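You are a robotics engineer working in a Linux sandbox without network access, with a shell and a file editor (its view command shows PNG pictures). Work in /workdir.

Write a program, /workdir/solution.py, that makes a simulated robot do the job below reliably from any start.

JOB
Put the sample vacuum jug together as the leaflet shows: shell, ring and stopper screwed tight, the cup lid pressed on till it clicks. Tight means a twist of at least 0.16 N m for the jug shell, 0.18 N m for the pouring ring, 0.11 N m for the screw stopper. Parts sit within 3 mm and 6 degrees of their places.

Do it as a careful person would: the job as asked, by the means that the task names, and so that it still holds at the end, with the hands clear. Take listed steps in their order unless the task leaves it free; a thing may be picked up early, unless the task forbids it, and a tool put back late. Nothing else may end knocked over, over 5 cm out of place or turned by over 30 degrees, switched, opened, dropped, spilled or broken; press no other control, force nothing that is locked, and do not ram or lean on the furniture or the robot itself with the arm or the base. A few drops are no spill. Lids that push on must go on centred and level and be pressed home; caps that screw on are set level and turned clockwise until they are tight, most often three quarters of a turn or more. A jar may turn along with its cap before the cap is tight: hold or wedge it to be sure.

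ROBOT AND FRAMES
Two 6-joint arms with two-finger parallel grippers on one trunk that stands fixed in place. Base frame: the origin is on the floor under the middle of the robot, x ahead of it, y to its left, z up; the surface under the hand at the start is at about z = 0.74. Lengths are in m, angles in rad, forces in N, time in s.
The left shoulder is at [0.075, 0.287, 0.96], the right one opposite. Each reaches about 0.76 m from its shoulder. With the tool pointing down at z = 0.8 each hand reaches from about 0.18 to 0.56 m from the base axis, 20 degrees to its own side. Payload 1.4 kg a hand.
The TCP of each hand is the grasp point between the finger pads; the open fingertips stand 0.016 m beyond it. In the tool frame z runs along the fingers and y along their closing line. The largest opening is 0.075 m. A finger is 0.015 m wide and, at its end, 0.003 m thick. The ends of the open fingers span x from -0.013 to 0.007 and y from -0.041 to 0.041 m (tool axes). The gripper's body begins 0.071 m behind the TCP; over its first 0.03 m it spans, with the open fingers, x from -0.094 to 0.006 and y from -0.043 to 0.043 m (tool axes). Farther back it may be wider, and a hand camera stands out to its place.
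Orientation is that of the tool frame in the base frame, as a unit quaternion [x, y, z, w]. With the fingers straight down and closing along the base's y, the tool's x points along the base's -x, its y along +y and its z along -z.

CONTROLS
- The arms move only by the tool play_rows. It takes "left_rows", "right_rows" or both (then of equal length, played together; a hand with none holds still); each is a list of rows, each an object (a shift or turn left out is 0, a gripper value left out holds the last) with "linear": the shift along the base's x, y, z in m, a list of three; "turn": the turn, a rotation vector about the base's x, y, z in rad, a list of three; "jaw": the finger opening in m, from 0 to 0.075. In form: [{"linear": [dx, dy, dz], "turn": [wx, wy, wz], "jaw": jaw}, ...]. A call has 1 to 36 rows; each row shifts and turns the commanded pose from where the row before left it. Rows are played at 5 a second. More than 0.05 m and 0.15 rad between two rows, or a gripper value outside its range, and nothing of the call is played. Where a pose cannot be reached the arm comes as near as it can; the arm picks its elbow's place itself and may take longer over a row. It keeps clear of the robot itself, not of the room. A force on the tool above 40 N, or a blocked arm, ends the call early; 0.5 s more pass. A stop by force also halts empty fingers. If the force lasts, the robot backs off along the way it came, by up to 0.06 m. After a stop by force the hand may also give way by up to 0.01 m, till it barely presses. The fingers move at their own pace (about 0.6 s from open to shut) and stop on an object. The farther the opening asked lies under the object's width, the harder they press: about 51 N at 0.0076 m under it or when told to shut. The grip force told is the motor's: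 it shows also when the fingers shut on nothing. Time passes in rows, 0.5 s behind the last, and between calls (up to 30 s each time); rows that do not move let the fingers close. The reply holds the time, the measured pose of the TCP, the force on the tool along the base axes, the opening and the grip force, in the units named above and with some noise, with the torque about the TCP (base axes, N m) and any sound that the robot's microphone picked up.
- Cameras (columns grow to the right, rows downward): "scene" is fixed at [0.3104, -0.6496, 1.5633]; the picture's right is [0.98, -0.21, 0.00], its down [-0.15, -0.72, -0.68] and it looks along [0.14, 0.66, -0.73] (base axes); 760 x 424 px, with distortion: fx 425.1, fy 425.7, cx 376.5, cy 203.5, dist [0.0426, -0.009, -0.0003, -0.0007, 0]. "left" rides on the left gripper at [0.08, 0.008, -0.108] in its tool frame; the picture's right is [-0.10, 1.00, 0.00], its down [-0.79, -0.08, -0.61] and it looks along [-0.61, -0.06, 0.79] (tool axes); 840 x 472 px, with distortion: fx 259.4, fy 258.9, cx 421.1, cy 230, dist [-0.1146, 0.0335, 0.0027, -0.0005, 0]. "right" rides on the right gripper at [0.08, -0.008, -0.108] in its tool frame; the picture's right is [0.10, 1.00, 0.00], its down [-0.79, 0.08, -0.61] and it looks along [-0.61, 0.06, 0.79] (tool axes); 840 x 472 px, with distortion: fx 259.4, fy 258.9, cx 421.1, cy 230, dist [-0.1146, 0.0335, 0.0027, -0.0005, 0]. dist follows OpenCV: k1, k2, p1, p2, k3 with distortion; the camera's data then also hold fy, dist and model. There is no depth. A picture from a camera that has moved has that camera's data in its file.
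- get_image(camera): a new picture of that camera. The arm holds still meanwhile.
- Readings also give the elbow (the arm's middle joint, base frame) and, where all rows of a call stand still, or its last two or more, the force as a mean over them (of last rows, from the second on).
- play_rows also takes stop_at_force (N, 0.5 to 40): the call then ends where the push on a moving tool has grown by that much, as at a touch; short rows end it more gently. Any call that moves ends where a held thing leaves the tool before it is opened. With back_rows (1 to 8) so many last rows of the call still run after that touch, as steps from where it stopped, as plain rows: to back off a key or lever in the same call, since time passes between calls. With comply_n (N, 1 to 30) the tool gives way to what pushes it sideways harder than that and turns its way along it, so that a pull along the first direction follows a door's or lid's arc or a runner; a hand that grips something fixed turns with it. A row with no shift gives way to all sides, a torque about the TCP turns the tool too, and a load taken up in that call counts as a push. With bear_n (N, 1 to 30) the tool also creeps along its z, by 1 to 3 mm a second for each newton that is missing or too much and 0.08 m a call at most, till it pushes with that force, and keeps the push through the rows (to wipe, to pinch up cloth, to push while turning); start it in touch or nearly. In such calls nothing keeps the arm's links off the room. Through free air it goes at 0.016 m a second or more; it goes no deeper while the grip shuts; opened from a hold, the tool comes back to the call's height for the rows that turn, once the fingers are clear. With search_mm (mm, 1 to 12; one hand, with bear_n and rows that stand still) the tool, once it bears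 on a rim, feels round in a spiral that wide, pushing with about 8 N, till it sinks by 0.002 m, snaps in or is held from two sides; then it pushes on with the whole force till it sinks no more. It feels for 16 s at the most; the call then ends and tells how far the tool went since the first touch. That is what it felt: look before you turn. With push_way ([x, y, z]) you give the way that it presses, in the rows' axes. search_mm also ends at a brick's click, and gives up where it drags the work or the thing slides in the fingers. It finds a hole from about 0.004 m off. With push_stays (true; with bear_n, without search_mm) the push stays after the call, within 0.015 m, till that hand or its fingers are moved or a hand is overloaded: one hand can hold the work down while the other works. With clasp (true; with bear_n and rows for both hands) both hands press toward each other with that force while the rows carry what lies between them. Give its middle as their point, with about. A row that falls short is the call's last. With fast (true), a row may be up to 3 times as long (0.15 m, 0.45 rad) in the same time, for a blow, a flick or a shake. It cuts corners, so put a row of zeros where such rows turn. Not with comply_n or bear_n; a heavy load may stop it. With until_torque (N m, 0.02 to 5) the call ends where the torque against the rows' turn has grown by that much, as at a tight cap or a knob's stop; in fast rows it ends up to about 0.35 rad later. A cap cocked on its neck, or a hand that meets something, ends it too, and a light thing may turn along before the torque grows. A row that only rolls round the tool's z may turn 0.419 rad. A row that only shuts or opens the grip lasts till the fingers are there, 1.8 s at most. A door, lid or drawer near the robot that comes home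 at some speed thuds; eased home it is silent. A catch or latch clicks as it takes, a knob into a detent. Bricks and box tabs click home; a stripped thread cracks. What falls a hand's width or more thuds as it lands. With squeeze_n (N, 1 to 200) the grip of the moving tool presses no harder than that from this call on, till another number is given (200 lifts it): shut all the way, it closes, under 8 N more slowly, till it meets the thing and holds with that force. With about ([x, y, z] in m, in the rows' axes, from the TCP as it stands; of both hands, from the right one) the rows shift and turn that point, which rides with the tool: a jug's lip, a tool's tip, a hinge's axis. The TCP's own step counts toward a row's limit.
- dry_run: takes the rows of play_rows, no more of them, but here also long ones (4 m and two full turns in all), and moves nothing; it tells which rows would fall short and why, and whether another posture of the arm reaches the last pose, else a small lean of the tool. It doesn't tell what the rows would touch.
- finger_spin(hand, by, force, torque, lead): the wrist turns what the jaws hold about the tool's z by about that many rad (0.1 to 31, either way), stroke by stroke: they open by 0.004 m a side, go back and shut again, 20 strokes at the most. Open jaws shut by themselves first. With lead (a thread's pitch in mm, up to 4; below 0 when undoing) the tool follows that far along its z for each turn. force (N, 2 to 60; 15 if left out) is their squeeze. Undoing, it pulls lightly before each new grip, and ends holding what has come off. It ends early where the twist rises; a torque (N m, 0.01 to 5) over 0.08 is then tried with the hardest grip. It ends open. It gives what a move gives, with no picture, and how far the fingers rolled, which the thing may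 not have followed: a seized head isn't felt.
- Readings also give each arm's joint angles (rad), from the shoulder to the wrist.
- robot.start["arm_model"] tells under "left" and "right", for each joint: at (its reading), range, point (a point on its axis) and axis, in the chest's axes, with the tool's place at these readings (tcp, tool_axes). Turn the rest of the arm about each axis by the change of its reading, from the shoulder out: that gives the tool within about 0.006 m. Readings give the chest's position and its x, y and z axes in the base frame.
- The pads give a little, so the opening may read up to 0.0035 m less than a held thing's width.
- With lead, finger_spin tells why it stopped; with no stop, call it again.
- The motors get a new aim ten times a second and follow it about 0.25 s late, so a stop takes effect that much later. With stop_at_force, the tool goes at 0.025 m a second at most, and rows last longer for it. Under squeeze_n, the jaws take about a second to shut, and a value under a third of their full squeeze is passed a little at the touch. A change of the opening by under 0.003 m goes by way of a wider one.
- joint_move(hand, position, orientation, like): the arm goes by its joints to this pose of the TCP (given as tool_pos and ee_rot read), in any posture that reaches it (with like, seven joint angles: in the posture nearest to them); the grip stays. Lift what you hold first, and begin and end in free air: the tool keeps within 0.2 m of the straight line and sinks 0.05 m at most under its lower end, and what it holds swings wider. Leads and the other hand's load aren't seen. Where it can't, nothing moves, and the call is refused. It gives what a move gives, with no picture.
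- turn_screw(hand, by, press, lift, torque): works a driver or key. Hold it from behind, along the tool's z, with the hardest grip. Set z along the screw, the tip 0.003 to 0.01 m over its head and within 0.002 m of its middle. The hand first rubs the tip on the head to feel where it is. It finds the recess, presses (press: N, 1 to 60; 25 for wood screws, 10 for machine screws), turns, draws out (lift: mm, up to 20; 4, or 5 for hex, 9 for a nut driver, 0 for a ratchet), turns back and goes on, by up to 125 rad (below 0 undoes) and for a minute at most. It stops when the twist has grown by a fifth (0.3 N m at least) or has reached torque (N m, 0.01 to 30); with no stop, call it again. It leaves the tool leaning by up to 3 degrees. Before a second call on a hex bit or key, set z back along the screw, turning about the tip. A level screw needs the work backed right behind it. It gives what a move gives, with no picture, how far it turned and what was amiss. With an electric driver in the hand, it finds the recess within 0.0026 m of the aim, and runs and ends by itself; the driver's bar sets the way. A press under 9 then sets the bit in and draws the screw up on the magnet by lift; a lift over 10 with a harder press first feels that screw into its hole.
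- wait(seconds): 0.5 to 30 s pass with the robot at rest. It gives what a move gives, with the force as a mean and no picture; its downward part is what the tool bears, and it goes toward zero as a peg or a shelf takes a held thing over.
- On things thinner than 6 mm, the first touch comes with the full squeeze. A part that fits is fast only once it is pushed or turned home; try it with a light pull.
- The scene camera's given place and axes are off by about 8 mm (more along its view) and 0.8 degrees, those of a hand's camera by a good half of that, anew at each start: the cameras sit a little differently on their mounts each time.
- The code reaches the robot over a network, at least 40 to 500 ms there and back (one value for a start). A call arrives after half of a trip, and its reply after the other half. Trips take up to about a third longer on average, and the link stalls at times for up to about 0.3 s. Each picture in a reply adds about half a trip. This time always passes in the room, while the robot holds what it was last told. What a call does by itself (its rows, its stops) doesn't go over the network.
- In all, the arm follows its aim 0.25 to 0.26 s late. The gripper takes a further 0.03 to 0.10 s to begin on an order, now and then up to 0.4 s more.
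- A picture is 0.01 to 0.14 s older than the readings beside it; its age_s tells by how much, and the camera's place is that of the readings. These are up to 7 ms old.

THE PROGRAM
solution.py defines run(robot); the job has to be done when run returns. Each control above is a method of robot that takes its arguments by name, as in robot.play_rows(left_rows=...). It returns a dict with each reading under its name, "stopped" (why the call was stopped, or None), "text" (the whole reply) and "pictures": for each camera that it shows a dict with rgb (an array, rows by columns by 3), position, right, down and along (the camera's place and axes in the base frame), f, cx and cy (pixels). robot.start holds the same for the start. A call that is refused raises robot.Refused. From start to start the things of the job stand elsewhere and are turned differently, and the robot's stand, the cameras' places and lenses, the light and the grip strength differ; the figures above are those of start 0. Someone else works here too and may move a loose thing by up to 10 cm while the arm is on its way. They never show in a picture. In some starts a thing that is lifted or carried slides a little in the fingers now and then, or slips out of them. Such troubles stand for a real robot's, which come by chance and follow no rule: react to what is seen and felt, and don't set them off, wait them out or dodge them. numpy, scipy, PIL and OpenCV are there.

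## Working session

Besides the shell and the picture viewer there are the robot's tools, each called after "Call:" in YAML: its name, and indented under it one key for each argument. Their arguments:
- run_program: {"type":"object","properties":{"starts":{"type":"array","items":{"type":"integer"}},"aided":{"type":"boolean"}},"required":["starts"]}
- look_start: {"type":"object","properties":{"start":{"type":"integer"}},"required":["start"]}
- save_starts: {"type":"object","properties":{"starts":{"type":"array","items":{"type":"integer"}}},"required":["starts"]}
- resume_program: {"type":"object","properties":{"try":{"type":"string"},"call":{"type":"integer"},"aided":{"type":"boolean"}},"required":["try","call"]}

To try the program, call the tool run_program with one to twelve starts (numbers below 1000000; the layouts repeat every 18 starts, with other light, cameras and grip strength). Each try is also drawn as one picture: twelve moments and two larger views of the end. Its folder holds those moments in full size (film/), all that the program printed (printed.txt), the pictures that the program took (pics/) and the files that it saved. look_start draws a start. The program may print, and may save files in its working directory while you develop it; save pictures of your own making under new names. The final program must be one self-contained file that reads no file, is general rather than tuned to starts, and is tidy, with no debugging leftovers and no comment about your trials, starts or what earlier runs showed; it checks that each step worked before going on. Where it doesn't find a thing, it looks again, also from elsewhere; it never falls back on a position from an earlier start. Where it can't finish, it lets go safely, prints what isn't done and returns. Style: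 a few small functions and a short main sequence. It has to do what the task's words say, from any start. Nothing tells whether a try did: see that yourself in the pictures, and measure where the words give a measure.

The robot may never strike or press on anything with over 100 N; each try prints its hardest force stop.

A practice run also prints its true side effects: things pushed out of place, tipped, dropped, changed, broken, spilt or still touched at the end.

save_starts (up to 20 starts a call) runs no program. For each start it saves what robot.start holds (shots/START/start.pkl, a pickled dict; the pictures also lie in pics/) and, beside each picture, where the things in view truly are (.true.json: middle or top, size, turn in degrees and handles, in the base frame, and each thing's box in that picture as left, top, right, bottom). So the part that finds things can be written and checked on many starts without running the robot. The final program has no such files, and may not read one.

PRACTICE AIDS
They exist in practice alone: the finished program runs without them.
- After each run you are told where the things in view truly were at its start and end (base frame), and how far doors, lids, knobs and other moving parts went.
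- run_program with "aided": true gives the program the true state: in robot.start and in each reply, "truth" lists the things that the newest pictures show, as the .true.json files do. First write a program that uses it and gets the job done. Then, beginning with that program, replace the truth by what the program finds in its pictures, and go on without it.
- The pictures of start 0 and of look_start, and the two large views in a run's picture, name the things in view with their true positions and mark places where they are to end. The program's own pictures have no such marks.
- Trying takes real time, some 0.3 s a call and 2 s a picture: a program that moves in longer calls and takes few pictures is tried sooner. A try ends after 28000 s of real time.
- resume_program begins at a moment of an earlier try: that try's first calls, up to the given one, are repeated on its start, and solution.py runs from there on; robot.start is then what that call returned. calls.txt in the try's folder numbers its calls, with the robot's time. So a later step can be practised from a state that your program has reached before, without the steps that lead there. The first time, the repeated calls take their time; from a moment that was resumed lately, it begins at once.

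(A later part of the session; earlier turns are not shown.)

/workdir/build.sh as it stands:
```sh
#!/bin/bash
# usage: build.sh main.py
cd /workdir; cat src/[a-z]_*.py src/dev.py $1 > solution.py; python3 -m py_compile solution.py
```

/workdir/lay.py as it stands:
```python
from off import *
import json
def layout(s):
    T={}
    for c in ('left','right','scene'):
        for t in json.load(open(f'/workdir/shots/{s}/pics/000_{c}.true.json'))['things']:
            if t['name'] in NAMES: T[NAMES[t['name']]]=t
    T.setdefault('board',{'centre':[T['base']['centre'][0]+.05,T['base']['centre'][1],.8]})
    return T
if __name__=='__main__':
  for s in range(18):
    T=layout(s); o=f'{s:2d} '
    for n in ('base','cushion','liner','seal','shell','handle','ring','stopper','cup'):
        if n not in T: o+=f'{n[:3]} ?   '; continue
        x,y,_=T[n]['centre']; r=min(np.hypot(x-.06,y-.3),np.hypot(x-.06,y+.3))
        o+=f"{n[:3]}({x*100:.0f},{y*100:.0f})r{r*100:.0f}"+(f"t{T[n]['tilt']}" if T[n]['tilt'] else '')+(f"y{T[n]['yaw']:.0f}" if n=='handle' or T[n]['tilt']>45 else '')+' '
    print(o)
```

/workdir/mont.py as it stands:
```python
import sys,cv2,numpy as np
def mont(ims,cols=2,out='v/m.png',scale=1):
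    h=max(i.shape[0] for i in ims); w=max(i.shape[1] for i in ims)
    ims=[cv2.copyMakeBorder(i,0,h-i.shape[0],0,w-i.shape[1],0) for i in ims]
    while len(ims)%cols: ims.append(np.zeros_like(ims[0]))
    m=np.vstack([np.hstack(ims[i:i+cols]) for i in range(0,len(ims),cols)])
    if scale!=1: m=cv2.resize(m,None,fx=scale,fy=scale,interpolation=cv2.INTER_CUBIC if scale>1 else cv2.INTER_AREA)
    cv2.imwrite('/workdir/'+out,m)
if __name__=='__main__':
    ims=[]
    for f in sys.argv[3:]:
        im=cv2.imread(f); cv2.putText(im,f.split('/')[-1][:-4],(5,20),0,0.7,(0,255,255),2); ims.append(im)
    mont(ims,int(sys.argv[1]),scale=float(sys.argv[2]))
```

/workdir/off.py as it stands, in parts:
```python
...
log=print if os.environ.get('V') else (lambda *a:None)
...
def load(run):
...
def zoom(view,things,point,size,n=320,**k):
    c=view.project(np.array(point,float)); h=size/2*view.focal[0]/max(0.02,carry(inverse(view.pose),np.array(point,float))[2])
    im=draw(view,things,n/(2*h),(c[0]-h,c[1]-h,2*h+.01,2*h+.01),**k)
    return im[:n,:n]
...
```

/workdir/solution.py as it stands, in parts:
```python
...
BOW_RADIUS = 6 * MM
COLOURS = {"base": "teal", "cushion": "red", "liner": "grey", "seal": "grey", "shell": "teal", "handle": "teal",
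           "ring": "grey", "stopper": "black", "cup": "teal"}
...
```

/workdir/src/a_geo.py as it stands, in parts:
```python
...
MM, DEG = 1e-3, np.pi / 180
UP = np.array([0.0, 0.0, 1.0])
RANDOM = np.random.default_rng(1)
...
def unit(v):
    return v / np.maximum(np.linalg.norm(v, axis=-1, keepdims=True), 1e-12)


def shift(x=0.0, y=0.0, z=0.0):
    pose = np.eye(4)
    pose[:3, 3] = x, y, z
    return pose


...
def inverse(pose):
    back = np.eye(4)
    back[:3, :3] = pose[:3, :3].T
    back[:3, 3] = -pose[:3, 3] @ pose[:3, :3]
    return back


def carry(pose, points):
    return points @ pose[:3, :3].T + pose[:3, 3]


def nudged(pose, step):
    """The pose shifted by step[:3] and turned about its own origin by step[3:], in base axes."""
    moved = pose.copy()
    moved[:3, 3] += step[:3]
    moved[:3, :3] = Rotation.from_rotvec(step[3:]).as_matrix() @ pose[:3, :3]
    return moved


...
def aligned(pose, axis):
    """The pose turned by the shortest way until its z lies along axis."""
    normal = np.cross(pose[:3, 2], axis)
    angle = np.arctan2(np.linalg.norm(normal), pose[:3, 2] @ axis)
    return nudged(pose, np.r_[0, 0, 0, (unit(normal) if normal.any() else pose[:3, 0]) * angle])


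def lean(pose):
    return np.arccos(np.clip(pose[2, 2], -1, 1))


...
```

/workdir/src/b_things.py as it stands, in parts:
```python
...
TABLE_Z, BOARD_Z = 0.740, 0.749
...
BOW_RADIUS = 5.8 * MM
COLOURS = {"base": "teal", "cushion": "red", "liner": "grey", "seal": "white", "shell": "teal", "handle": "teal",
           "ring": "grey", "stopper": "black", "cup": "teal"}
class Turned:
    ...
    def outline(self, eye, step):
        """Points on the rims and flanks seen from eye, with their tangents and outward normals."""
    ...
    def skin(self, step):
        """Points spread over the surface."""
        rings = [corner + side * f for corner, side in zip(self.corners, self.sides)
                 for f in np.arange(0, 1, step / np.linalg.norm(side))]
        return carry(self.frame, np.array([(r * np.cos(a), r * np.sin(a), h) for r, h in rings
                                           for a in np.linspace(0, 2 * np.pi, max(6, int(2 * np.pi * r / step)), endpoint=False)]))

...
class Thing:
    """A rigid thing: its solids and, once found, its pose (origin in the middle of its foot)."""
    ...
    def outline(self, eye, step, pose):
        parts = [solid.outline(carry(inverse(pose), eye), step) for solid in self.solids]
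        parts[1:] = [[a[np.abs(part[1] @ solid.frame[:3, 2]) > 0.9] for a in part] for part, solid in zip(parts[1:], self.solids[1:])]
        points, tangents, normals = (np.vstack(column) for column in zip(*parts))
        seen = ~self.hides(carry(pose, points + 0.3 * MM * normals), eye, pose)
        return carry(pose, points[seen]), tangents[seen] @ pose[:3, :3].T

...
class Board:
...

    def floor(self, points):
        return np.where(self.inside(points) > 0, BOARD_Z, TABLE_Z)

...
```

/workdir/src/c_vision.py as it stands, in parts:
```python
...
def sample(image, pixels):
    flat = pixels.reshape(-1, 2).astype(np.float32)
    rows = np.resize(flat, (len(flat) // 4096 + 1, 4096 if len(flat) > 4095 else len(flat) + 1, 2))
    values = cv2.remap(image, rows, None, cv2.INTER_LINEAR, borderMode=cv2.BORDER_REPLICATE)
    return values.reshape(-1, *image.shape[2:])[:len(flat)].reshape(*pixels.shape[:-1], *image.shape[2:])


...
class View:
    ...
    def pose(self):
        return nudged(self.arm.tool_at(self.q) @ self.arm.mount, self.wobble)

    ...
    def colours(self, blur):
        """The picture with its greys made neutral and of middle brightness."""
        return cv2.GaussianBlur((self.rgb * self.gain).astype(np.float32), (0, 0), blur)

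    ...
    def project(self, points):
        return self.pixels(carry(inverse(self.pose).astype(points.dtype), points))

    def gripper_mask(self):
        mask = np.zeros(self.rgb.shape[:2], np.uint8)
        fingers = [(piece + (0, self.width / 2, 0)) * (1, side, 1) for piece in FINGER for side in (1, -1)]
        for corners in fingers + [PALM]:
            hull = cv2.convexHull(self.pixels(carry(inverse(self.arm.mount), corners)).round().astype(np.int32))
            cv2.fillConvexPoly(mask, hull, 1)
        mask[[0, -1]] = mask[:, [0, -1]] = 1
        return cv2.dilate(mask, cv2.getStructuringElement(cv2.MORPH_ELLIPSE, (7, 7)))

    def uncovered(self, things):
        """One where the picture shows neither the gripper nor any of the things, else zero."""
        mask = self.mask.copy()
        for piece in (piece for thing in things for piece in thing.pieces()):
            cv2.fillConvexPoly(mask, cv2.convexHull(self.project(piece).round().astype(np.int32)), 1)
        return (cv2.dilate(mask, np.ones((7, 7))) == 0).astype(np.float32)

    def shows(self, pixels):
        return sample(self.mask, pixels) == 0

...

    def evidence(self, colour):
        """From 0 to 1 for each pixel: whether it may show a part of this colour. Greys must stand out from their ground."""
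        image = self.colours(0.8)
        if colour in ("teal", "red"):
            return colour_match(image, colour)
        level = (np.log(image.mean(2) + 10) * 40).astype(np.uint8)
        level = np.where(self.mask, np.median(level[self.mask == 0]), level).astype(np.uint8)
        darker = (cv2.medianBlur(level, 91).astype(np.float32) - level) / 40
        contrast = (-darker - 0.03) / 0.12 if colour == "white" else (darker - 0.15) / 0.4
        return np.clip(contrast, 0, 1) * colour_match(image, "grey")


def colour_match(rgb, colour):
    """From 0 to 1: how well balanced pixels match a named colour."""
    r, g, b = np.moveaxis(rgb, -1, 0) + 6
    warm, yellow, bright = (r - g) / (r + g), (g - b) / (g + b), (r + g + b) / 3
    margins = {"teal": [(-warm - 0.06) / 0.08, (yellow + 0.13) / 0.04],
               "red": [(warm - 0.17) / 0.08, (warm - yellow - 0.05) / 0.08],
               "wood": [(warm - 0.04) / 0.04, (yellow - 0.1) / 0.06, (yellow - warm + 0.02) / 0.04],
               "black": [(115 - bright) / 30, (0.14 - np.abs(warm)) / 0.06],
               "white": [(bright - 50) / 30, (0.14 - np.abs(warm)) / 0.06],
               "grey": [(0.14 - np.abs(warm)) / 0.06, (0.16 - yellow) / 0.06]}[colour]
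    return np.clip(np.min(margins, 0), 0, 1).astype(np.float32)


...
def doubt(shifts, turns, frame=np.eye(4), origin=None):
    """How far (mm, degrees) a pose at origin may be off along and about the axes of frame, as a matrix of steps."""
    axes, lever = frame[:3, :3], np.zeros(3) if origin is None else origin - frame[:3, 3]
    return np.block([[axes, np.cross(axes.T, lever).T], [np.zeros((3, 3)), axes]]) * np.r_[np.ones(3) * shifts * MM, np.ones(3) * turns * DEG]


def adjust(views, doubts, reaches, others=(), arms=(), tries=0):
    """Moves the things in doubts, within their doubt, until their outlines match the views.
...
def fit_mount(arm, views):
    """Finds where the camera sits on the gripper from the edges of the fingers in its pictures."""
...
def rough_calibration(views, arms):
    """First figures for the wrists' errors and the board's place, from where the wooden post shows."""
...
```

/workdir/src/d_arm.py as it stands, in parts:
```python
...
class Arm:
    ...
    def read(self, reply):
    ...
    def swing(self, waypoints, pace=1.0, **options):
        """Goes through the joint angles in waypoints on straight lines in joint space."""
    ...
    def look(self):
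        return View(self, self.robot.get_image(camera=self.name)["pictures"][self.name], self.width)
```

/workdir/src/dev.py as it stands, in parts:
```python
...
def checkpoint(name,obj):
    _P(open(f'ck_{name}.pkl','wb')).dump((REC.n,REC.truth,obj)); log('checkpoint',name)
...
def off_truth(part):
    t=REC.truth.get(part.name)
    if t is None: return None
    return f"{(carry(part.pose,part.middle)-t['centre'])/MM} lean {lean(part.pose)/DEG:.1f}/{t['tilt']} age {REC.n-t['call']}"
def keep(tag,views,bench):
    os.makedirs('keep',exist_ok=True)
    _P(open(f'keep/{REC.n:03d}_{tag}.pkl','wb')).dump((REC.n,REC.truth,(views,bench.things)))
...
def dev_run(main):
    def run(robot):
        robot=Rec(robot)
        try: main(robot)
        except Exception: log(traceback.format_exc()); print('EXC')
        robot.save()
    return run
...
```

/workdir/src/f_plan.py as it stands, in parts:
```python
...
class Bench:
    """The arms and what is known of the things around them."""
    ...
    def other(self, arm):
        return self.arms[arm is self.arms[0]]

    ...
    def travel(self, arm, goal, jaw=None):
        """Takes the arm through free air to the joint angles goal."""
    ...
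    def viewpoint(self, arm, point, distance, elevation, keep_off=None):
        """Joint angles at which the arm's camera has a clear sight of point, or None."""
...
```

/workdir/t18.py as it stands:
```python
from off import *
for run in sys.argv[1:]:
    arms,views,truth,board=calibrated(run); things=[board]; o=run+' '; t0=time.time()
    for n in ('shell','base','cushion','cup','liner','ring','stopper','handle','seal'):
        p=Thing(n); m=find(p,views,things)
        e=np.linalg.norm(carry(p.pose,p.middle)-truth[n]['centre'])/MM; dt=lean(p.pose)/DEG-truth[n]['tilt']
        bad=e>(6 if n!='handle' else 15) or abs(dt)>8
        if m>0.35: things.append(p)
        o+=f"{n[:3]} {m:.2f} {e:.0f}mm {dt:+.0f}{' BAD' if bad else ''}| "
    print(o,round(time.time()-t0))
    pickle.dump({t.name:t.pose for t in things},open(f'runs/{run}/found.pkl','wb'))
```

```bash
cd /workdir && cp src/e_find.py /tmp/e_find_vol.py && cat > src/e_find.py <<'EOF'
# ---------------------------------------------------------------- finding the parts

# Joint angles, the same for either arm, that hold the hand well above everything on the table.
SURVEY = np.array([(-0.54, 0.14, 1.52, 1.38, 1.52, -0.54), (-0.24, 0.45, 1.15, 1.13, 1.75, -0.77), (0.22, 0.62, 0.88, 1.35, 1.6, -0.6),
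                   (0.65, 0.35, 1.25, 1.10, 1.80, 0.98), (0.92, 0.40, 1.28, 1.38, 1.60, -0.38), (0.42, 0.06, 1.68, 1.38, 1.25, 0.30),
                   (-0.05, -0.22, 1.75, 1.28, 1.19, -1.1)])
PARKED = np.array([-0.93, -0.07, 1.72, 1.30, 1.57, -0.42])
SIGHTS = unit(np.array([way for way in itertools.product(range(-3, 4), repeat=3) if np.abs(way).max() == 3], np.float32))


class Search:
    """Looks for one part in some views, among the things that are known."""

    def __init__(self, part, views, known):
        self.part, self.views, self.board = part, views, known[0]
        self.skin = (part.skin - part.middle)[RANDOM.permutation(len(part.skin))[:150]].astype(np.float32)
        self.templates = np.array([self.template(sight) for sight in SIGHTS], np.float32)
        self.edge_maps = [view.edge_distances() for view in views]
        self.free = [view.uncovered(known[1:]) for view in views]
        self.colour = [colour_match(view.colours(1.2), COLOURS[part.name]) for view in views]
        self.seeds = np.vstack([self.sightings(*maps, known) for maps in zip(views, self.edge_maps, self.colour)])

    def template(self, sight):
        """Outline points seen from one side, the same a little farther along the outline, and some surface points."""
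        points, tangents = self.part.outline(self.part.middle + 0.33 * sight, self.part.radius / 8, np.eye(4))
        picks = np.linspace(0, len(points) - 1, 44).astype(int)
        return np.vstack([points[picks] - self.part.middle, (points + MM * tangents)[picks] - self.part.middle, self.skin[:12]])

    def sightings(self, view, edge_map, colour, known):
        """Places over the table at which the view may show an unexplained edge of the part."""
        rows, columns = np.nonzero((edge_map.min(0) == 0) & (cv2.dilate(colour, np.ones((3, 3))) * view.uncovered(known) > 0.5))
        rays, eye = view.rays(np.c_[columns, rows]), view.pose[:3, 3]
        heights = TABLE_Z + RANDOM.uniform(0, 0.01 + self.part.size * 1.4, len(rays))
        places = eye + rays * ((heights - eye[2]) / np.minimum(rays[:, 2], -1e-3))[:, None]
        return places[self.board.on_table(places)]

    def scores(self, turns, middles, blur):
        """How well the part, turned and placed so, agrees with the edges and colours in the views."""
        closeness = np.exp(-0.5 * (np.arange(256) / 4 / blur) ** 2).astype(np.float32)
        total = weights = 0
        for view, edge_map, free, colour in zip(self.views, self.edge_maps, self.free, self.colour):
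            camera = view.pose.astype(np.float32)
            sights = (((camera[:3, 3] - middles)[:, None] @ turns)[:, 0] @ SIGHTS.T).argmax(1)
            local = (middles - camera[:3, 3]) @ camera[:3, :3]
            pixels = view.pixels(self.templates[sights] @ (turns.transpose(0, 2, 1) @ camera[:3, :3]) + local[:, None])
            along = pixels[:, 44:88] - pixels[:, :44]
            way = np.rint(np.arctan2(along[..., 1], along[..., 0]) * (8 / np.pi)).astype(int)
            columns, rows = (np.clip(pixels[..., i] + 0.5, 0, free.shape[1 - i] - 1).astype(int) for i in (0, 1))
            at = rows[:, :44], columns[:, :44]
            agree = closeness[edge_map[(way % 8, *at)]] - 0.7 * closeness[edge_map[((way + 4) % 8, *at)]]
            nearness = 1 / np.linalg.norm(local, axis=1)
            total = total + (agree * free[at]).mean(1) * (0.15 + colour[rows[:, 88:], columns[:, 88:]].mean(1)) * nearness
            weights = weights + free[at].mean(1) * nearness
        return total / (weights + 3)

    def guesses(self, turns, spin):
        """The best poses, well apart, in which the part could rest; turns are its likely attitudes, spin their doubt."""
        if not len(self.seeds):
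            return []
        middles = RANDOM.choice(self.seeds, len(turns)) - turns.apply(RANDOM.choice(self.skin, len(turns)))
        for blur, count in ((5, 120), (4, 80), (3, 60), (2.5, 40), (2, 30), (1.5, 20), (1.5, 4)):
            points = self.skin @ turns.as_matrix().transpose(0, 2, 1) + middles[:, None]
            middles[:, 2] += (self.board.floor(points) - points[..., 2]).max(1)
            order = np.argsort(-self.scores(turns.as_matrix().astype(np.float32), middles.astype(np.float32), blur))[:3000]
            kinds, best = np.c_[middles / 0.015, turns.apply(UP) / 0.4, turns.apply((self.part.middle[0] / 0.01, 0, 0))], []
            while len(order) and len(best) < count:
                best.append(order[0])
                order = order[np.linalg.norm(kinds[order] - kinds[order[0]], axis=1) > 1]
            picks = np.repeat(best, 30)
            noise = RANDOM.normal(size=(len(picks), 6)) * RANDOM.uniform(0.3, 1, (len(picks), 1)) * (np.arange(len(picks)) % 30 > 0)[:, None] * blur
            middles, turns = middles[picks] + noise[:, :3] * 2 * MM, Rotation.from_rotvec(noise[:, 3:] * spin) * turns[picks]
        return [nudged(np.eye(4), np.r_[middle, way]) @ shift(*-self.part.middle) for middle, way in zip(middles[::30], turns[::30].as_rotvec())]


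def attitudes(part, upright):
    """Random attitudes in which the part may rest, and the doubt in them."""
    if part.name == "handle":
        return Rotation.random(30000, RANDOM), np.full(3, 0.06)
    tips = RANDOM.choice([0] if upright else [np.pi / 2, np.pi / 2, np.pi], 5000 if upright else 15000)
    return Rotation.from_euler("ZY", np.c_[RANDOM.uniform(-np.pi, np.pi, len(tips)), tips]), np.array([0.02, 0.02, 0.06])


def colour_share(part, views):
    """How much of the part's place has its colour in the views."""
    shares = []
    for view in views:
        pixels = view.project(carry(part.pose, part.skin))
        shares += list(colour_match(sample(view.colours(0.8), pixels[view.shows(pixels)]), COLOURS[part.name]))
    return np.sum(shares) / (len(shares) + 1)


def refit(part, views, others, reach=12, tilt=1.5):
    """Corrects the pose of a part at rest; returns how well it matches, from 0 to 1."""
    middle = shift(*carry(part.pose, part.middle))
    spin = tilt * (part.name == "handle" or 45 * DEG < lean(part.pose) < 135 * DEG) * 2
    spread = doubt(np.array([reach / 2.5, reach / 2.5, 2]), np.array([tilt, tilt, spin]), middle, part.pose[:3, 3])
    match = adjust(views, {part: spread}, (reach, 4, 2.5), others, tries=200)[part]
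    return match * min(1, colour_share(part, views) / 0.5)


def find(part, views, others):
    """Searches the table for the part and sets its pose; returns how well it matches."""
    search, found = Search(part, views, others), [(0, part.pose)]
    for upright in (True, False):
        for part.pose in search.guesses(*attitudes(part, upright)):
            near = sorted((view for view in views if view.shows(view.project(carry(part.pose, part.middle[None])))[0]),
                          key=lambda view: np.linalg.norm(view.pose[:3, 3] - part.pose[:3, 3]))[:7]
            found.append((refit(part, near, others, 7, 6), part.pose))
        match, part.pose = max(found, key=lambda pair: pair[0])
        log("  find", part.name, upright, len(search.seeds), np.round([m for m, _ in found[1:]], 2)) #D
        if match > 0.5:
            break
    return match


EOF
python3 - <<'EOF'
p='src/c_vision.py'; s=open(p).read()
a=s.index('    def evidence(self, colour):'); b=s.index('def colour_match')
s=s[:a]+'''    def edge_distances(self):
        """For each of eight directions, how far (in quarter pixels) each pixel is from an edge that runs that way."""
        image = np.sqrt(self.colours(0.9) + 8) * 100
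        slopes = [cv2.Sobel(image, -1, *way) for way in ((1, 0), (0, 1))]
        strongest = np.hypot(*slopes).argmax(2)[..., None]
        dx, dy = (np.take_along_axis(slope, strongest, 2)[..., 0] for slope in slopes)
        grain = np.median(np.hypot(dx, dy))
        edges = cv2.Canny(dx.astype(np.int16), dy.astype(np.int16), 30 + 2 * grain, 60 + 3 * grain, L2gradient=True) * (self.mask == 0) > 0
        way = np.arctan2(dx, -dy) * (8 / np.pi)
        return np.array([np.minimum(4 * cv2.distanceTransform((~edges | (np.abs((way - i + 4) % 8 - 4) > 0.9)).astype(np.uint8), cv2.DIST_L2, 3), 255)
                         for i in range(8)]).astype(np.uint8)


'''+s[b:]
s=s.replace('''    def gripper_mask(self):''','''    def rays(self, pixels):
        """The directions in which the pixels look."""
        flat = (pixels - self.centre) / self.focal
        rays = np.c_[flat, np.ones(len(flat))]
        for _ in range(8):
            rays[:, :2] += 0.7 * (pixels - self.pixels(rays)) / self.focal
        return rays @ self.pose[:3, :3].T

    def gripper_mask(self):''')
s=s.replace('''               "white": [(bright - 50) / 30, (0.14 - np.abs(warm)) / 0.06],
''','')
open(p,'w').write(s)
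p='src/b_things.py'; s=open(p).read()
s=s.replace('"seal": "white"','"seal": "grey"')
s=s.replace('''    def floor(self, points):''','''    def on_table(self, points):
        """Which points lie over the part of the table that is in reach."""
        x, y, _ = carry(inverse(self.pose), points).T
        return (points[:, 0] > 0.18) & (x > -0.39) & (x < 0.19) & (y > -0.56) & (y < 0.62)

    def floor(self, points):''')
open(p,'w').write(s)
EOF
export OMP_NUM_THREADS=1 OPENBLAS_NUM_THREADS=1; (V=1 python3 t18.py 004_start0 004_start7 > /tmp/a.txt 2>&1 &  V=1 python3 t18.py 004_start11 004_start14 005_start20 > /tmp/b.txt 2>&1; wait); cat /tmp/a.txt /tmp/b.txt
```

```text
  find shell True 15401 [0.64 0.64 0.64 0.64]
  find base True 10128 [0.58 0.59 0.59 0.59]
  find cushion True 2788 [0.63 0.65 0.64 0.64]
  find cup True 3183 [0.91 0.91 0.92 0.89]
  find liner True 21469 [0.62 0.47 0.44 0.63]
  find ring True 14423 [0.68 0.68 0.69 0.68]
  find stopper True 7623 [0.8  0.76 0.19 0.24]
  find handle True 960 [0.61 0.61 0.28 0.38]
  find seal True 8409 [0.83 0.83 0.83 0.67]
004_start0 she 0.64 2mm +0| bas 0.59 2mm +2| cus 0.65 4mm +1| cup 0.92 3mm +1| lin 0.63 1mm +0| rin 0.69 1mm +1| sto 0.80 2mm +0| han 0.61 1mm -0| sea 0.83 3mm +0|  59
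  find shell True 13107 [0.68 0.67 0.67 0.62]
  find base True 11463 [0.59 0.58 0.58 0.58]
  find cushion True 1908 [0.72 0.72 0.72 0.72]
  find cup True 6648 [0.89 0.88 0.89 0.88]
  find liner True 25849 [0.61 0.45 0.6  0.51]
  find ring True 16238 [0.72 0.72 0.72 0.35]
  find stopper True 9387 [0.72 0.73 0.74 0.1 ]
  find handle True 3067 [0.63 0.64 0.65 0.65]
  find seal True 7170 [0.85 0.85 0.64 0.55]
004_start7 she 0.68 3mm +0| bas 0.59 1mm +1| cus 0.72 3mm +2| cup 0.89 2mm +0| lin 0.61 1mm +1| rin 0.72 2mm +1| sto 0.74 2mm +1| han 0.65 3mm -1| sea 0.85 2mm +1|  53
  find shell True 12749 [0.6  0.6  0.54 0.43]
  find base True 10830 [0.58 0.58 0.58 0.58]
  find cushion True 1934 [0.66 0.65 0.61 0.58]
  find cup True 5654 [0.86 0.87 0.86 0.86]
  find liner True 22434 [0.53 0.39 0.26 0.28]
  find ring True 14862 [0.61 0.39 0.6  0.61]
  find stopper True 8327 [0.69 0.62 0.68 0.14]
  find handle True 3373 [0.66 0.66 0.66 0.67]
  find seal True 7676 [0.85 0.84 0.85 0.61]
004_start11 she 0.60 2mm +0| bas 0.58 2mm +1| cus 0.66 4mm +1| cup 0.87 3mm +1| lin 0.53 2mm +1| rin 0.61 2mm +0| sto 0.69 4mm +3| han 0.67 4mm +1| sea 0.85 3mm +1|  60
  find shell True 15814 [0.67 0.66 0.66 0.42]
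  find base True 10310 [0.56 0.57 0.57 0.56]
  find cushion True 3901 [0.67 0.66 0.66 0.65]
  find cup True 3834 [0.9  0.9  0.33 0.84]
  find liner True 23718 [0.61 0.43 0.6  0.6 ]
  find ring True 12152 [0.56 0.56 0.56 0.31]
  find stopper True 7544 [0.79 0.16 0.17 0.13]
  find handle True 2074 [0.66 0.66 0.63 0.66]
  find seal True 7301 [0.75 0.76 0.59 0.57]
004_start14 she 0.67 2mm +0| bas 0.57 2mm +1| cus 0.67 2mm +2| cup 0.90 3mm +1| lin 0.61 1mm +1| rin 0.56 2mm +2| sto 0.79 0mm +0| han 0.66 1mm -0| sea 0.76 2mm +1|  51
  find shell True 14734 [0.66 0.66 0.66 0.65]
  find base True 9858 [0.55 0.55 0.55 0.56]
  find cushion True 3398 [0.66 0.66 0.66 0.66]
  find cup True 3293 [0.81 0.82 0.82 0.81]
  find liner True 22765 [0.61 0.45 0.42 0.43]
  find ring True 14065 [0.69 0.7  0.64 0.29]
  find stopper True 8634 [0.72 0.72 0.68 0.06]
  find handle True 1914 [0.33 0.37 0.63 0.33]
  find seal True 7846 [0.84 0.83 0.83 0.83]
005_start20 she 0.66 2mm +0| bas 0.56 2mm +2| cus 0.66 1mm +3| cup 0.82 3mm +1| lin 0.61 1mm +1| rin 0.70 3mm -0| sto 0.72 1mm +0| han 0.63 1mm -0| sea 0.84 3mm +0|  55
```

```bash
cd /workdir
cat e4.py smoke.py t7.py; cat runs/007_start20/out.txt | head -60; ls runs/007_start20 runs/007_start20/keep
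```

```text
def run(robot):
    robot=Rec(robot)
    try: main(robot)
    except Exception: log(traceback.format_exc()); print('EXC')
    robot.save()
def main(robot):
    arms=[Arm(robot,n) for n in SIDE]; views=[]
    for a in arms: a.swing([PARKED])
    for a in arms:
        for q in SURVEY:
            a.swing([q],rest=1); views.append(a.look())
        a.swing([PARKED])
    for a in arms: fit_mount(a,[v for v in views if v.arm is a])
    board=rough_calibration(views,arms); calibrate(views,arms,[board],(24,12,6,3))
    checkpoint('survey',(arms,views,board))
    L,R=arms
    # look at the left gripper
    L.swing([L.joints(tool_pose((0.42,0.13,0.99),yaw=-0.45,pitch=0.45))],rest=1)
    shots=[]
    R.swing([R.joints(tool_pose((0.30,-0.05,1.16),yaw=0.95,pitch=1.2))],rest=1); shots.append((R.look(),L.tool,L.q)); log(R.tool,R.reply['stopped'])
    L.swing([L.q+np.array([0,0,0,0,0,1.3])],rest=1); shots.append((R.look(),L.tool,L.q))
    L.swing([L.q+np.array([0,0,0,0,0,-2.6])],rest=1); shots.append((R.look(),L.tool,L.q))
    checkpoint('shots',shots)
    R.swing([PARKED])
    # dead bands
    q0=L.joints(tool_pose((0.27,0.05,0.86),yaw=-0.8,pitch=0.26))
    L.swing([L.joints(tool_pose((0.27,0.05,0.98),yaw=-0.8,pitch=0.26)),q0],rest=1)
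    for d in (0.3,0.6,1.0,1.5,1.2,0.9,0.6,0.3,0,-0.3,-0.6,-1.0,-1.5,-1.0,-0.5,0):
        q=q0+d*DEG; L.play([links(1,q)[-1]]); log('db',d,(L.q-q0)/DEG,L.force,L.reply['clock'])
    # dither
    for rep in range(3):
        q=q0+RANDOM.normal(size=6)*3*DEG; L.swing([q]); log('plain',(L.q-q)/DEG)
        L.play([links(1,q+np.array([.6,.6,.6,1.5,1.5,1.5])*DEG*f)[-1] for f in (1,1,-.8,-.8,.6,.6,-.4,-.4,.2,.2,0)]); log('dither',(L.q-q)/DEG)
        c=q.copy()
        for i in range(4):
            c=c+(q-L.q); L.play([links(1,c)[-1]]); log('integ',(L.q-q)/DEG,gap(links(1,q)[-1],L.reading)[:3]*1e3)
    # touch the table
    L.swing([L.joints(tool_pose((0.27,0.05,0.80),yaw=-0.8,pitch=0))],jaw=0.02)
    for z in np.r_[0.78,0.77,np.arange(0.764,0.742,-0.002),0.735,0.725,0.715,0.73,0.75,0.76,0.77]:
        L.play([links(1,L.joints(tool_pose((0.27,0.05,z),yaw=-0.8,pitch=0)))[-1]],rest=0); log('touch',round(z,4),L.tool[:3,3]*1e3,L.force,L.moment,L.reply['stopped'])
    L.swing([L.joints(tool_pose((0.27,0.05,0.90),yaw=-0.8,pitch=0))])
# runs solution.py against a crude kinematic stand-in, only to catch crashes. usage: smoke.py RUN CALL
import sys,os,pickle,numpy as np,glob
sys.path.insert(0,'/workdir')
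os.makedirs('/tmp/smoke',exist_ok=True); os.chdir('/tmp/smoke')
import solution as S
from scipy.spatial.transform import Rotation
start,calls=pickle.load(open(f'/workdir/runs/{sys.argv[1]}/rec.pkl','rb'))
n=int(sys.argv[2]); last=start
for c in calls[:n]:
    if 'left_tool_pos' in c[2]: last=c[2]
pics=pickle.load(open('/workdir/shots/0/start.pkl','rb'))['pictures']
class Robot:
    Refused=type('Refused',(Exception,),{})
    def __init__(s):
        s.start=start; s.T={h:S.links(S.SIDE[h],np.delete(last[h+'_joint angles'],2))[-1] for h in S.SIDE}; s.w={h:last[h+'_width'] for h in S.SIDE}
        st=pickle.load(open('/workdir/shots/0/start.pkl','rb'))
        s.M={h:S.inverse(S.links(S.SIDE[h],np.delete(st[h+'_joint angles'],2))[-1])@S.camera_pose(pics[h]) for h in S.SIDE}
    def reply(s):
        r={'stopped':None,'text':'','clock':0}
        for h,T in s.T.items():
            r.update({h+'_tool_pos':T[:3,3].tolist(),h+'_joint angles':np.insert(S.joints_for(S.SIDE[h],T),2,0).tolist(),h+'_width':s.w[h],h+'_contact_force':[0,0,0],h+'_moment':[0,0,0],h+'_grasp_force':50})
        return r
    def play_rows(s,**k):
        for h in S.SIDE:
            rows=k.get(h+'_rows') or []
            assert len(rows)<=36
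            for r in rows:
                st=np.r_[r.get('linear',[0,0,0]),r.get('turn',[0,0,0])]
                assert np.linalg.norm(st[:3])<=0.05 and np.linalg.norm(st[3:])<=0.15,st
                s.T[h]=S.nudged(s.T[h],st.astype(float))
                if 'jaw' in r: s.w[h]=r['jaw'] or 0.04
        import json; json.dumps(k)
        return s.reply()
    def wait(s,seconds): return s.reply()
    def get_image(s,camera):
        p=dict(pics[camera]); p['rgb']=p['rgb']*0+100
        if camera!='scene':
            C=s.T[camera]@s.M[camera]; p.update(position=C[:3,3],right=C[:3,0],down=C[:3,1],along=C[:3,2])
        return {'pictures':{camera:p}}
S.run(Robot()); out=open('out.txt').read().split('\n'); print(len(out)); print('\n'.join(l[:200] for l in out[-int(sys.argv[3]) if len(sys.argv)>3 else -6:]))
from lay import *
st=pickle.load(open('shots/0/start.pkl','rb'))
def bench_for(s):
    T=layout(s); b=Bench(Fake(st)); b.board=Board(shift(*T['board']['centre'][:2],BOARD_Z))
    for a in b.arms: a.q=PARKED.copy()
    for n in COLOURS:
        if n=='handle' or n not in T: continue
        t=T[n]; p=Thing(n); c=np.array(t['centre'])
        if t['tilt']>45: p.pose=shift(*c)@turn(2,t['yaw']*DEG)@turn(1,np.pi/2)@shift(z=-p.height/2)
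        else: p.pose=shift(*c)@turn(1,-t['tilt']*DEG)@shift(z=-p.height/2)
        b.parts[n]=p
    return b
if __name__=='__main__':
  for s in range(18):
    b=bench_for(s)
    X=np.array(list(itertools.product(np.arange(0.26,0.335,0.01),np.arange(-0.2,0.2,0.01))))
    r=np.max([np.hypot(X[:,0]-.06,X[:,1]-.3*sd) for sd in (1,-1)],0)
    d=np.min([np.linalg.norm(X-carry(p.pose,p.middle)[:2],axis=1) for n,p in b.parts.items() if n!='base'],0)
    o=''
    for need in (0.10,0.125,0.15):
        i=np.argmin(r+10*(d<need)); o+=f'  need {need}: {X[i]} r{r[i]:.2f} d{d[i]:.2f}'
    print(s,o)
[32] plan 1.4440839290618896 right [[ 0.707 -0.707  0.     0.24 ]
 [ 0.707  0.707  0.     0.08 ]
 [ 0.     0.     1.     0.74 ]
 [ 0.     0.     0.     1.   ]]
[34] pick base match 0.43321261873086586 moved [ 0.296  3.019 -0.639 -1.039  0.311  0.   ] off truth [ 0.638  3.209 -0.642] lean 1.1/0 age 0
[45]  at grasp [-1.193 -0.307 -2.239 -0.038 -0.265 -0.251] [-0.7  0.   0.2] [ 0.273  0.337  0.723 -0.285  0.286 -0.077]
[46]  closed 0.0015 50.0 [-1.197 -0.591 -2.436 -0.082 -0.259  0.037] [0.14 0.01 0.15]
[48]  held 0.33972761366102433 0.0015 [ 1.093 -0.831 -0.325 -0.208 -1.144 -0.145] off truth [1.048 2.354 0.571] lean 1.9/2 age 0
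[53]   sink 4.5 [-1.933 -0.377 -1.23  -0.14   0.132  0.051] [ 1.3  0.4 -0.4] [ 0.02 -0.05 -0.01]
[54]   sink 2.0 [-0.091 -0.674 -1.029 -0.167  0.089 -0.14 ] [ 0.9 -0.5  0.2] [ 0.01 -0.06 -0.02]
[55]   sink -0.5 [-0.554 -1.206 -3.17  -0.365  0.203 -0.14 ] [-0.1  0.5  0.1] [-0.02 -0.01  0.02]
[56]   sink -3.0 [-1.065 -2.096 -4.953 -0.701  0.423 -0.194] [ 0.4 -0.2  1.4] [-0.02  0.02  0.02]
[60] base 0.33409704881555896 [-1.763  7.974  3.165] lean 0.2/0 age 0
[61] checkpoint base
[61] plan cushion 1.5698180198669434 left 164.49674990509914
[63] pick cushion match 0.5595654939350329 moved [-0.751 -2.821  0.399 -0.55   1.073  0.   ] off truth [-0.467 -2.759  0.394] lean 1.2/0 age 0
[70]  at grasp [ 0.069 -0.095  0.125 -0.082  0.072  0.036] [-0.3  0.3  0. ] [-1.494 -1.641 -2.766  0.005  0.363  0.112]
[71]  closed 0.0564 50.0 [-0.118  0.494  1.014 -0.084  0.001  0.04 ] [-0.7   0.68  0.45]
[73]  held 0.4017084094061368 0.0564 [ 0.355 -0.151  1.01  -0.583 -0.967  0.05 ] off truth [-0.31  -1.491  1.933] lean 1.2/1 age 0
[75] Traceback (most recent call last):
  File "solution.py", line 1007, in run
    try: main(robot)
         ~~~~^^^^^^^
  File "solution.py", line 1035, in main
    pick(bench,part,grasp); offer(bench,grasp.arm,goal); release(grasp.arm); bench.jug.append(part)
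                            ~~~~~^^^^^^^^^^^^^^^^^^^^^^
  File "solution.py", line 937, in offer
    bench.travel(watcher, view)
    ~~~~~~~~~~~~^^^^^^^^^^^^^^^
  File "solution.py", line 799, in travel
    raise Trouble("the arm was stopped on its way: " + arm.reply["stopped"])
<run_path>.Trouble: the arm was stopped on its way: stopped in row 33 (right hand): the force on the tool passed its limit at 40 N (the readings are from after the stop) (hand on the robot's body); the commanded pose is now the measured one

runs/007_start20:
calls.txt
ck_base.pkl
film
film.png
keep
out.txt
pics
printed.txt
rec.pkl
solution.py

runs/007_start20/keep:
034_hover_base.pkl
048_held_base.pkl
063_hover_cushion.pkl
073_held_cushion.pkl
```

```bash
cd /workdir && cat >> off.py <<'EOF'
class _U(pickle.Unpickler):
    def persistent_load(s,n): return globals().get(n)
def kept(path,fresh=True):
    n,truth,(views,things)=_U(open(path,'rb')).load()
    if fresh:
        for t in things:
            if t.name=='board': t.__init__(t.pose)
            else: t.__init__(t.name,t.pose)
    return views,things,truth
def named(things,n): return next(t for t in things if t.name==n)
EOF
cat > t20.py <<'EOF'
from off import *
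# usage: t20.py part size keepfiles...
n=sys.argv[1]; size=float(sys.argv[2]); ims=[]
for f in sys.argv[3:]:
    views,things,truth=kept(f); p=named(things,n)
    for v in views:
        c=carry(p.pose,p.middle)
        ims+=[zoom(v,[],c,size,n=420),zoom(v,things,c,size,n=420)]
mont(ims,4)
EOF
python3 t20.py base 0.14 runs/007_start20/keep/0[34]*base.pkl; cp v/m.png v/a.png;  python3 t20.py cushion 0.085 runs/007_start20/keep/*cushion.pkl; python3 -c "
import cv2,numpy as np; cv2.imwrite('v/m.png',np.vstack([cv2.imread('v/a.png'),cv2.imread('v/m.png')]))"
```

```text
(no output)
```

View /workdir/v/m.png

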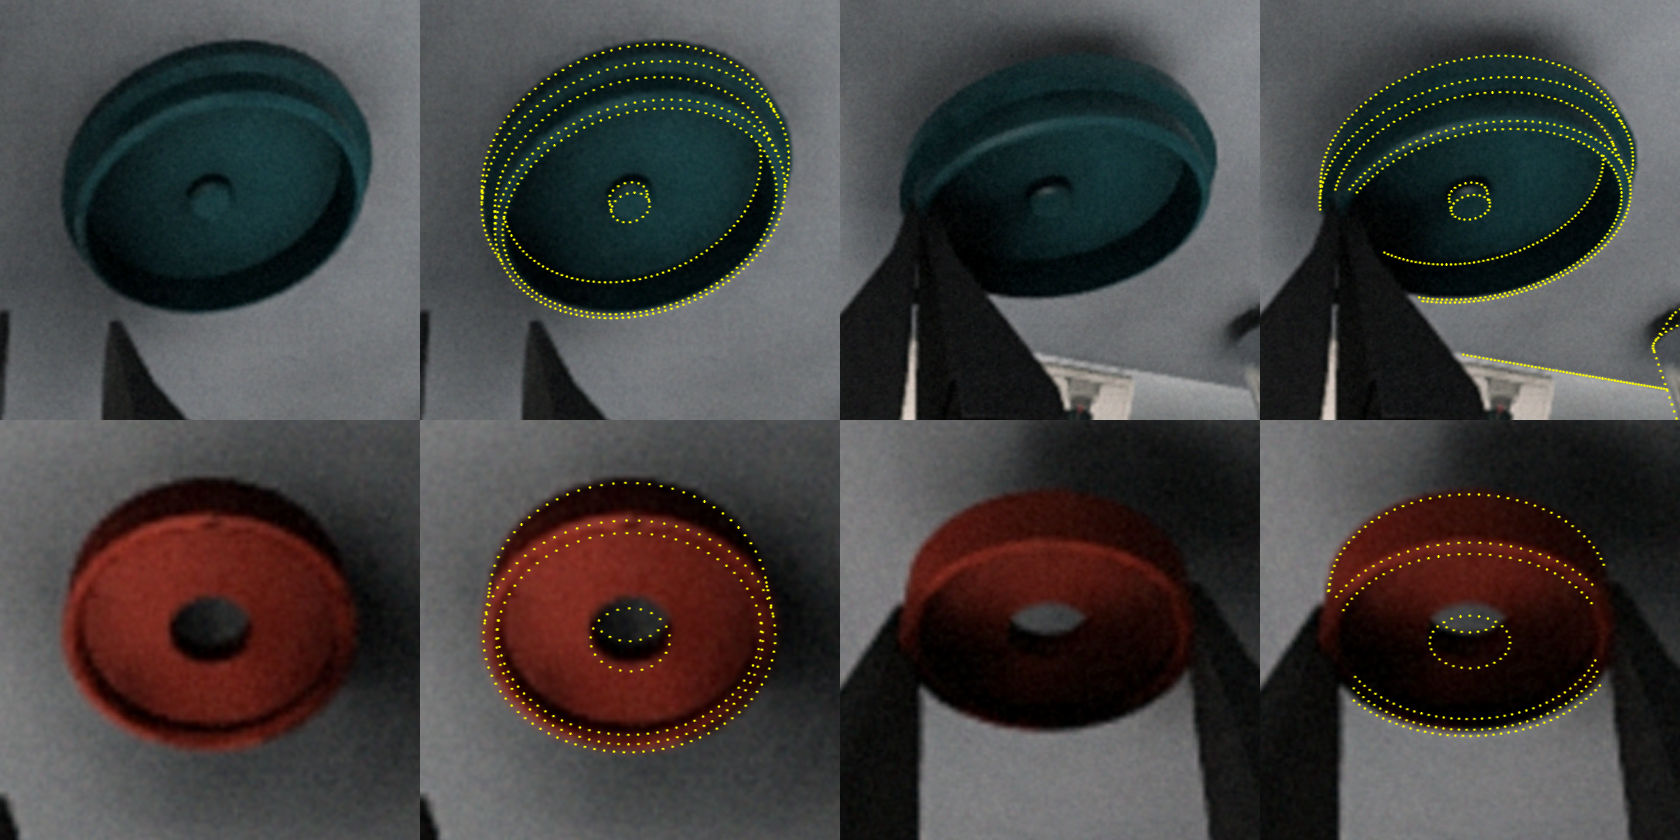

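```bash
cd /workdir && python3 - <<'EOF'
from lay import *
for n,t in layout(0).items(): print(n,{k:v for k,v in t.items() if k not in('name','box')})
EOF
cat > src/h_main.py <<'EOF'
# ---------------------------------------------------------------- the job

def survey(bench):
    """Pictures of the table from both hands."""
    views = []
    for arm in bench.arms:
        for q in SURVEY:
            arm.swing([q], rest=1)
            views.append(arm.look())
        arm.swing([PARKED])
    return views


def take_stock(bench):
    """Calibrates the arms and finds the board and the parts."""
    for arm in bench.arms:
        arm.swing([PARKED])
    views = survey(bench)
    for arm in bench.arms:
        fit_mount(arm, [view for view in views if view.arm is arm])
    bench.board = rough_calibration(views, bench.arms)
    match = adjust(views, {bench.board: doubt((20, 20, 0), (0, 0, 5))}, (24, 12, 6, 3), arms=bench.arms)
    log("board", match.values()) #D
    for name in ("shell", "base", "cushion", "cup", "liner", "ring", "stopper", "handle", "seal"):
        part = Thing(name)
        if find(part, views, bench.things) > 0.45:
            bench.parts[name] = part
            come_to_rest(part, bench.board)
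    doubts = {part: doubt((5, 5, 0), 0) if lean(part.pose) < 1e-3 else doubt((3, 3, 2), 2) for part in bench.parts.values()}
    match = adjust(views, {bench.board: doubt((5, 5, 0), (0, 0, 1)), **doubts}, (6, 3, 3), arms=bench.arms)
    for part in bench.parts.values(): log(part.name, round(match[part], 2), off_truth(part)) #D
    keep("survey", views, bench) #D


EOF
python3 - <<'EOF'
p='/workdir/src/e_find.py'; s=open(p).read()
s=s.replace('''def find(part, views, others):''','''def come_to_rest(part, board):
    """Stands a part that is nearly upright, and clear of the board's edge, flat on what is under it."""
    inside = board.inside(part.pose[:3, 3])
    if lean(part.pose) < 5 * DEG and part.name != "handle" and not -part.radius - 2 * MM < inside < 2 * MM:
        middle = carry(part.pose, part.middle)
        part.pose = aligned(part.pose, UP)
        part.pose[:3, 3] = *middle[:2], board.floor(middle)


def find(part, views, others):''')
open(p,'w').write(s)
EOF
cat > e6.py <<'EOF'
def main(robot):
    bench=Bench(robot); take_stock(bench); checkpoint('stock',bench)
    for n,part in bench.parts.items():
        c=carry(part.pose,part.middle); arm=min(bench.arms,key=lambda a:abs(c[1]-.3*a.side)); views=[]
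        bench.travel(bench.other(arm),PARKED)
        for el in (0.15,0.4,0.7,1.0,1.3):
            q=bench.viewpoint(arm,c,0.085+part.size,el)
            if q is None: log('no view',n,el); continue
            bench.travel(arm,q); v=arm.look(); views.append(v); e=v.pose[:3,3]-c
            log(n,el,np.linalg.norm(e),np.arcsin(unit(e)[2]))
        keep('shape_'+n,views,bench)
run=dev_run(main)
EOF
./build.sh e6.py
```

```text
cushion {'centre': [0.316, 0.157, 0.746], 'size': [0.058, 0.058, 0.013], 'yaw': 92.0, 'tilt': 0, 'foot_top_z': [0.74, 0.753]}
liner {'centre': [0.602, 0.075, 0.829], 'size': [0.08, 0.08, 0.16], 'yaw': 104.0, 'tilt': 0, 'foot_top_z': [0.749, 0.909]}
seal {'centre': [0.351, -0.019, 0.746], 'size': [0.045, 0.045, 0.012], 'yaw': 163.0, 'tilt': 0, 'foot_top_z': [0.74, 0.752]}
handle {'centre': [0.682, -0.24, 0.767], 'size': [0.118, 0.062, 0.105], 'yaw': 129.0, 'tilt': 92, 'foot_top_z': [0.722, 0.813]}
shell {'centre': [0.532, 0.28, 0.833], 'size': [0.101, 0.101, 0.168], 'yaw': 169.0, 'tilt': 0, 'foot_top_z': [0.749, 0.917]}
ring {'centre': [0.455, -0.227, 0.764], 'size': [0.059, 0.059, 0.03], 'yaw': 115.0, 'tilt': 0, 'foot_top_z': [0.749, 0.779]}
stopper {'centre': [0.581, -0.375, 0.772], 'size': [0.038, 0.038, 0.046], 'yaw': -136.0, 'tilt': 0, 'foot_top_z': [0.749, 0.795]}
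cup {'centre': [0.296, -0.117, 0.757], 'size': [0.054, 0.054, 0.034], 'yaw': 98.0, 'tilt': 0, 'foot_top_z': [0.74, 0.774]}
base {'centre': [0.505, -0.08, 0.76], 'size': [0.102, 0.102, 0.022], 'yaw': -90.0, 'tilt': 0, 'foot_top_z': [0.749, 0.771]}
board {'centre': [0.555, -0.08, 0.8], 'size': [0.88, 0.32, 0.12], 'yaw': -90.0, 'tilt': 0, 'foot_top_z': [0.74, 0.86]}
```

Call:
run_program:
  starts: [25]
  aided: true

```text
start 25: the program ran to its end; ended at 242 s after 131 calls; force stops 0; side effects: none; picture: runs/008_start25/film.png
truly, at the start (base frame, m): rubber cushion middle [0.503, 0.443, 0.755], turned 50.0 degrees; silvered glass liner middle [0.604, 0.383, 0.829], turned -171.0 degrees; neck seal middle [0.52, -0.104, 0.755], turned 11.0 degrees; jug handle middle [0.63, -0.086, 0.763], turned 77.0 degrees; jug shell middle [0.47, 0.638, 0.833], turned -143.0 degrees; pouring ring middle [0.356, 0.331, 0.755], turned 169.0 degrees; screw stopper middle [0.383, 0.196, 0.763], turned 46.0 degrees; cup lid middle [0.476, 0.07, 0.766], turned 170.0 degrees; tea towel middle [0.373, -0.247, 0.78], its own corners [[0.345, -0.214, 0.745], [0.468, -0.292, 0.745], [0.437, -0.208, 0.745], [0.272, -0.221, 0.745]], 17% lying open; jug base middle [0.555, 0.27, 0.76], turned -90.0 degrees; blue towel tub middle [0.39, -0.265, 0.767], turned -90.0 degrees; grey work board middle [0.605, 0.27, 0.8], turned -90.0 degrees
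truly, at the end (base frame, m): rubber cushion middle [0.503, 0.443, 0.755], turned 50.0 degrees; silvered glass liner middle [0.604, 0.383, 0.829], turned -171.0 degrees; neck seal middle [0.52, -0.104, 0.755], turned 11.0 degrees; jug handle middle [0.63, -0.086, 0.763], turned 77.0 degrees; jug shell middle [0.47, 0.638, 0.833], turned -143.0 degrees; pouring ring middle [0.356, 0.331, 0.755], turned 169.0 degrees; screw stopper middle [0.383, 0.196, 0.763], turned 46.0 degrees; cup lid middle [0.476, 0.07, 0.766], turned 170.0 degrees; tea towel middle [0.373, -0.247, 0.78], its own corners [[0.345, -0.214, 0.745], [0.468, -0.292, 0.745], [0.437, -0.208, 0.745], [0.272, -0.221, 0.745]], 17% lying open; blue towel tub middle [0.39, -0.265, 0.767], turned -90.0 degrees; grey work board middle [0.605, 0.27, 0.8], turned -90.0 degrees; jug base middle [0.555, 0.27, 0.76], turned -90.0 degrees
```

```bash
cd /workdir && cat runs/008_start25/out.txt | grep -v find | cut -c1-100 | awk 'NR<13{print} NR>=13{printf "%s %s %.2f %.2f; ",$2,$3,$4,$5}'; cat > t21.py <<'EOF'
from off import *
ims=[]
for f in sorted(glob.glob('runs/008_start25/keep/*shape*')):
    n=f[:-4].split('_')[-1]
    if n not in sys.argv[1:]: continue
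    views,things,truth=kept(f); p=named(things,n)
    for v in (views+views)[:5]:
        c=carry(p.pose,p.middle)
        ims+=[zoom(v,[],c,p.size*2.2,n=330)]
mont(ims,5)
EOF
python3 t21.py base cushion ring stopper cup
```

```text
[32] board dict_values([np.float64(0.8468395546319489)])
[32] shell 0.64 [2.303 0.64  0.   ] lean 0.0/0 age 0
[32] base 0.54 [ 0.147  0.168 -0.5  ] lean 0.0/0 age 7
[32] cushion 0.7 [0.679 0.43  0.5  ] lean 0.0/0 age 0
[32] cup 0.88 [-0.628 -0.068  0.   ] lean 0.0/0 age 0
[32] liner 0.55 [0.942 0.09  0.   ] lean 0.0/0 age 0
[32] ring 0.66 [-0.051  1.264 -0.25 ] lean 0.0/0 age 0
[32] stopper 0.71 [-0.58   1.066 -0.25 ] lean 0.0/0 age 0
[32] handle 0.63 [-0.374 -0.395 -1.472] lean 43.5/44 age 0
[32] seal 0.83 [-1.289 -0.725  0.   ] lean 0.0/0 age 0
[32] checkpoint stock
[35] shell 0.15 0.18503899619551653 0.18711364820840143
shell 0.4 0.19 0.37; shell 0.7 0.19 0.74; shell 1.0 0.22 0.85; shell 1.3 0.26 0.72; base 0.15 0.15 0.22; base 0.4 0.14 0.42; base 0.7 0.14 0.71; base 1.0 0.14 0.98; base 1.3 0.15 1.27; cushion 0.15 0.12 0.30; cushion 0.4 0.12 0.36; cushion 0.7 0.12 0.71; cushion 1.0 0.13 1.03; cushion 1.3 0.17 1.16; cup 0.15 0.12 0.25; cup 0.4 0.12 0.38; cup 0.7 0.12 0.72; cup 1.0 0.12 0.97; cup 1.3 0.12 1.13; liner 0.15 0.17 0.17; liner 0.4 0.17 0.43; liner 0.7 0.18 0.64; liner 1.0 0.17 0.88; liner 1.3 0.20 0.89; ring 0.15 0.12 0.31; ring 0.4 0.12 0.45; ring 0.7 0.12 0.69; ring 1.0 0.12 1.01; ring 1.3 0.12 1.29; stopper 0.15 0.11 0.24; stopper 0.4 0.12 0.41; stopper 0.7 0.12 0.72; stopper 1.0 0.12 0.99; stopper 1.3 0.12 1.26; handle 0.15 0.17 0.24; handle 0.4 0.18 0.42; handle 0.7 0.17 0.63; handle 1.0 0.17 0.94; handle 1.3 0.18 0.90; seal 0.15 0.15 0.26; seal 0.4 0.11 0.44; seal 0.7 0.11 0.70; seal 1.0 0.11 0.95; seal 1.3 0.13 1.08; 
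```

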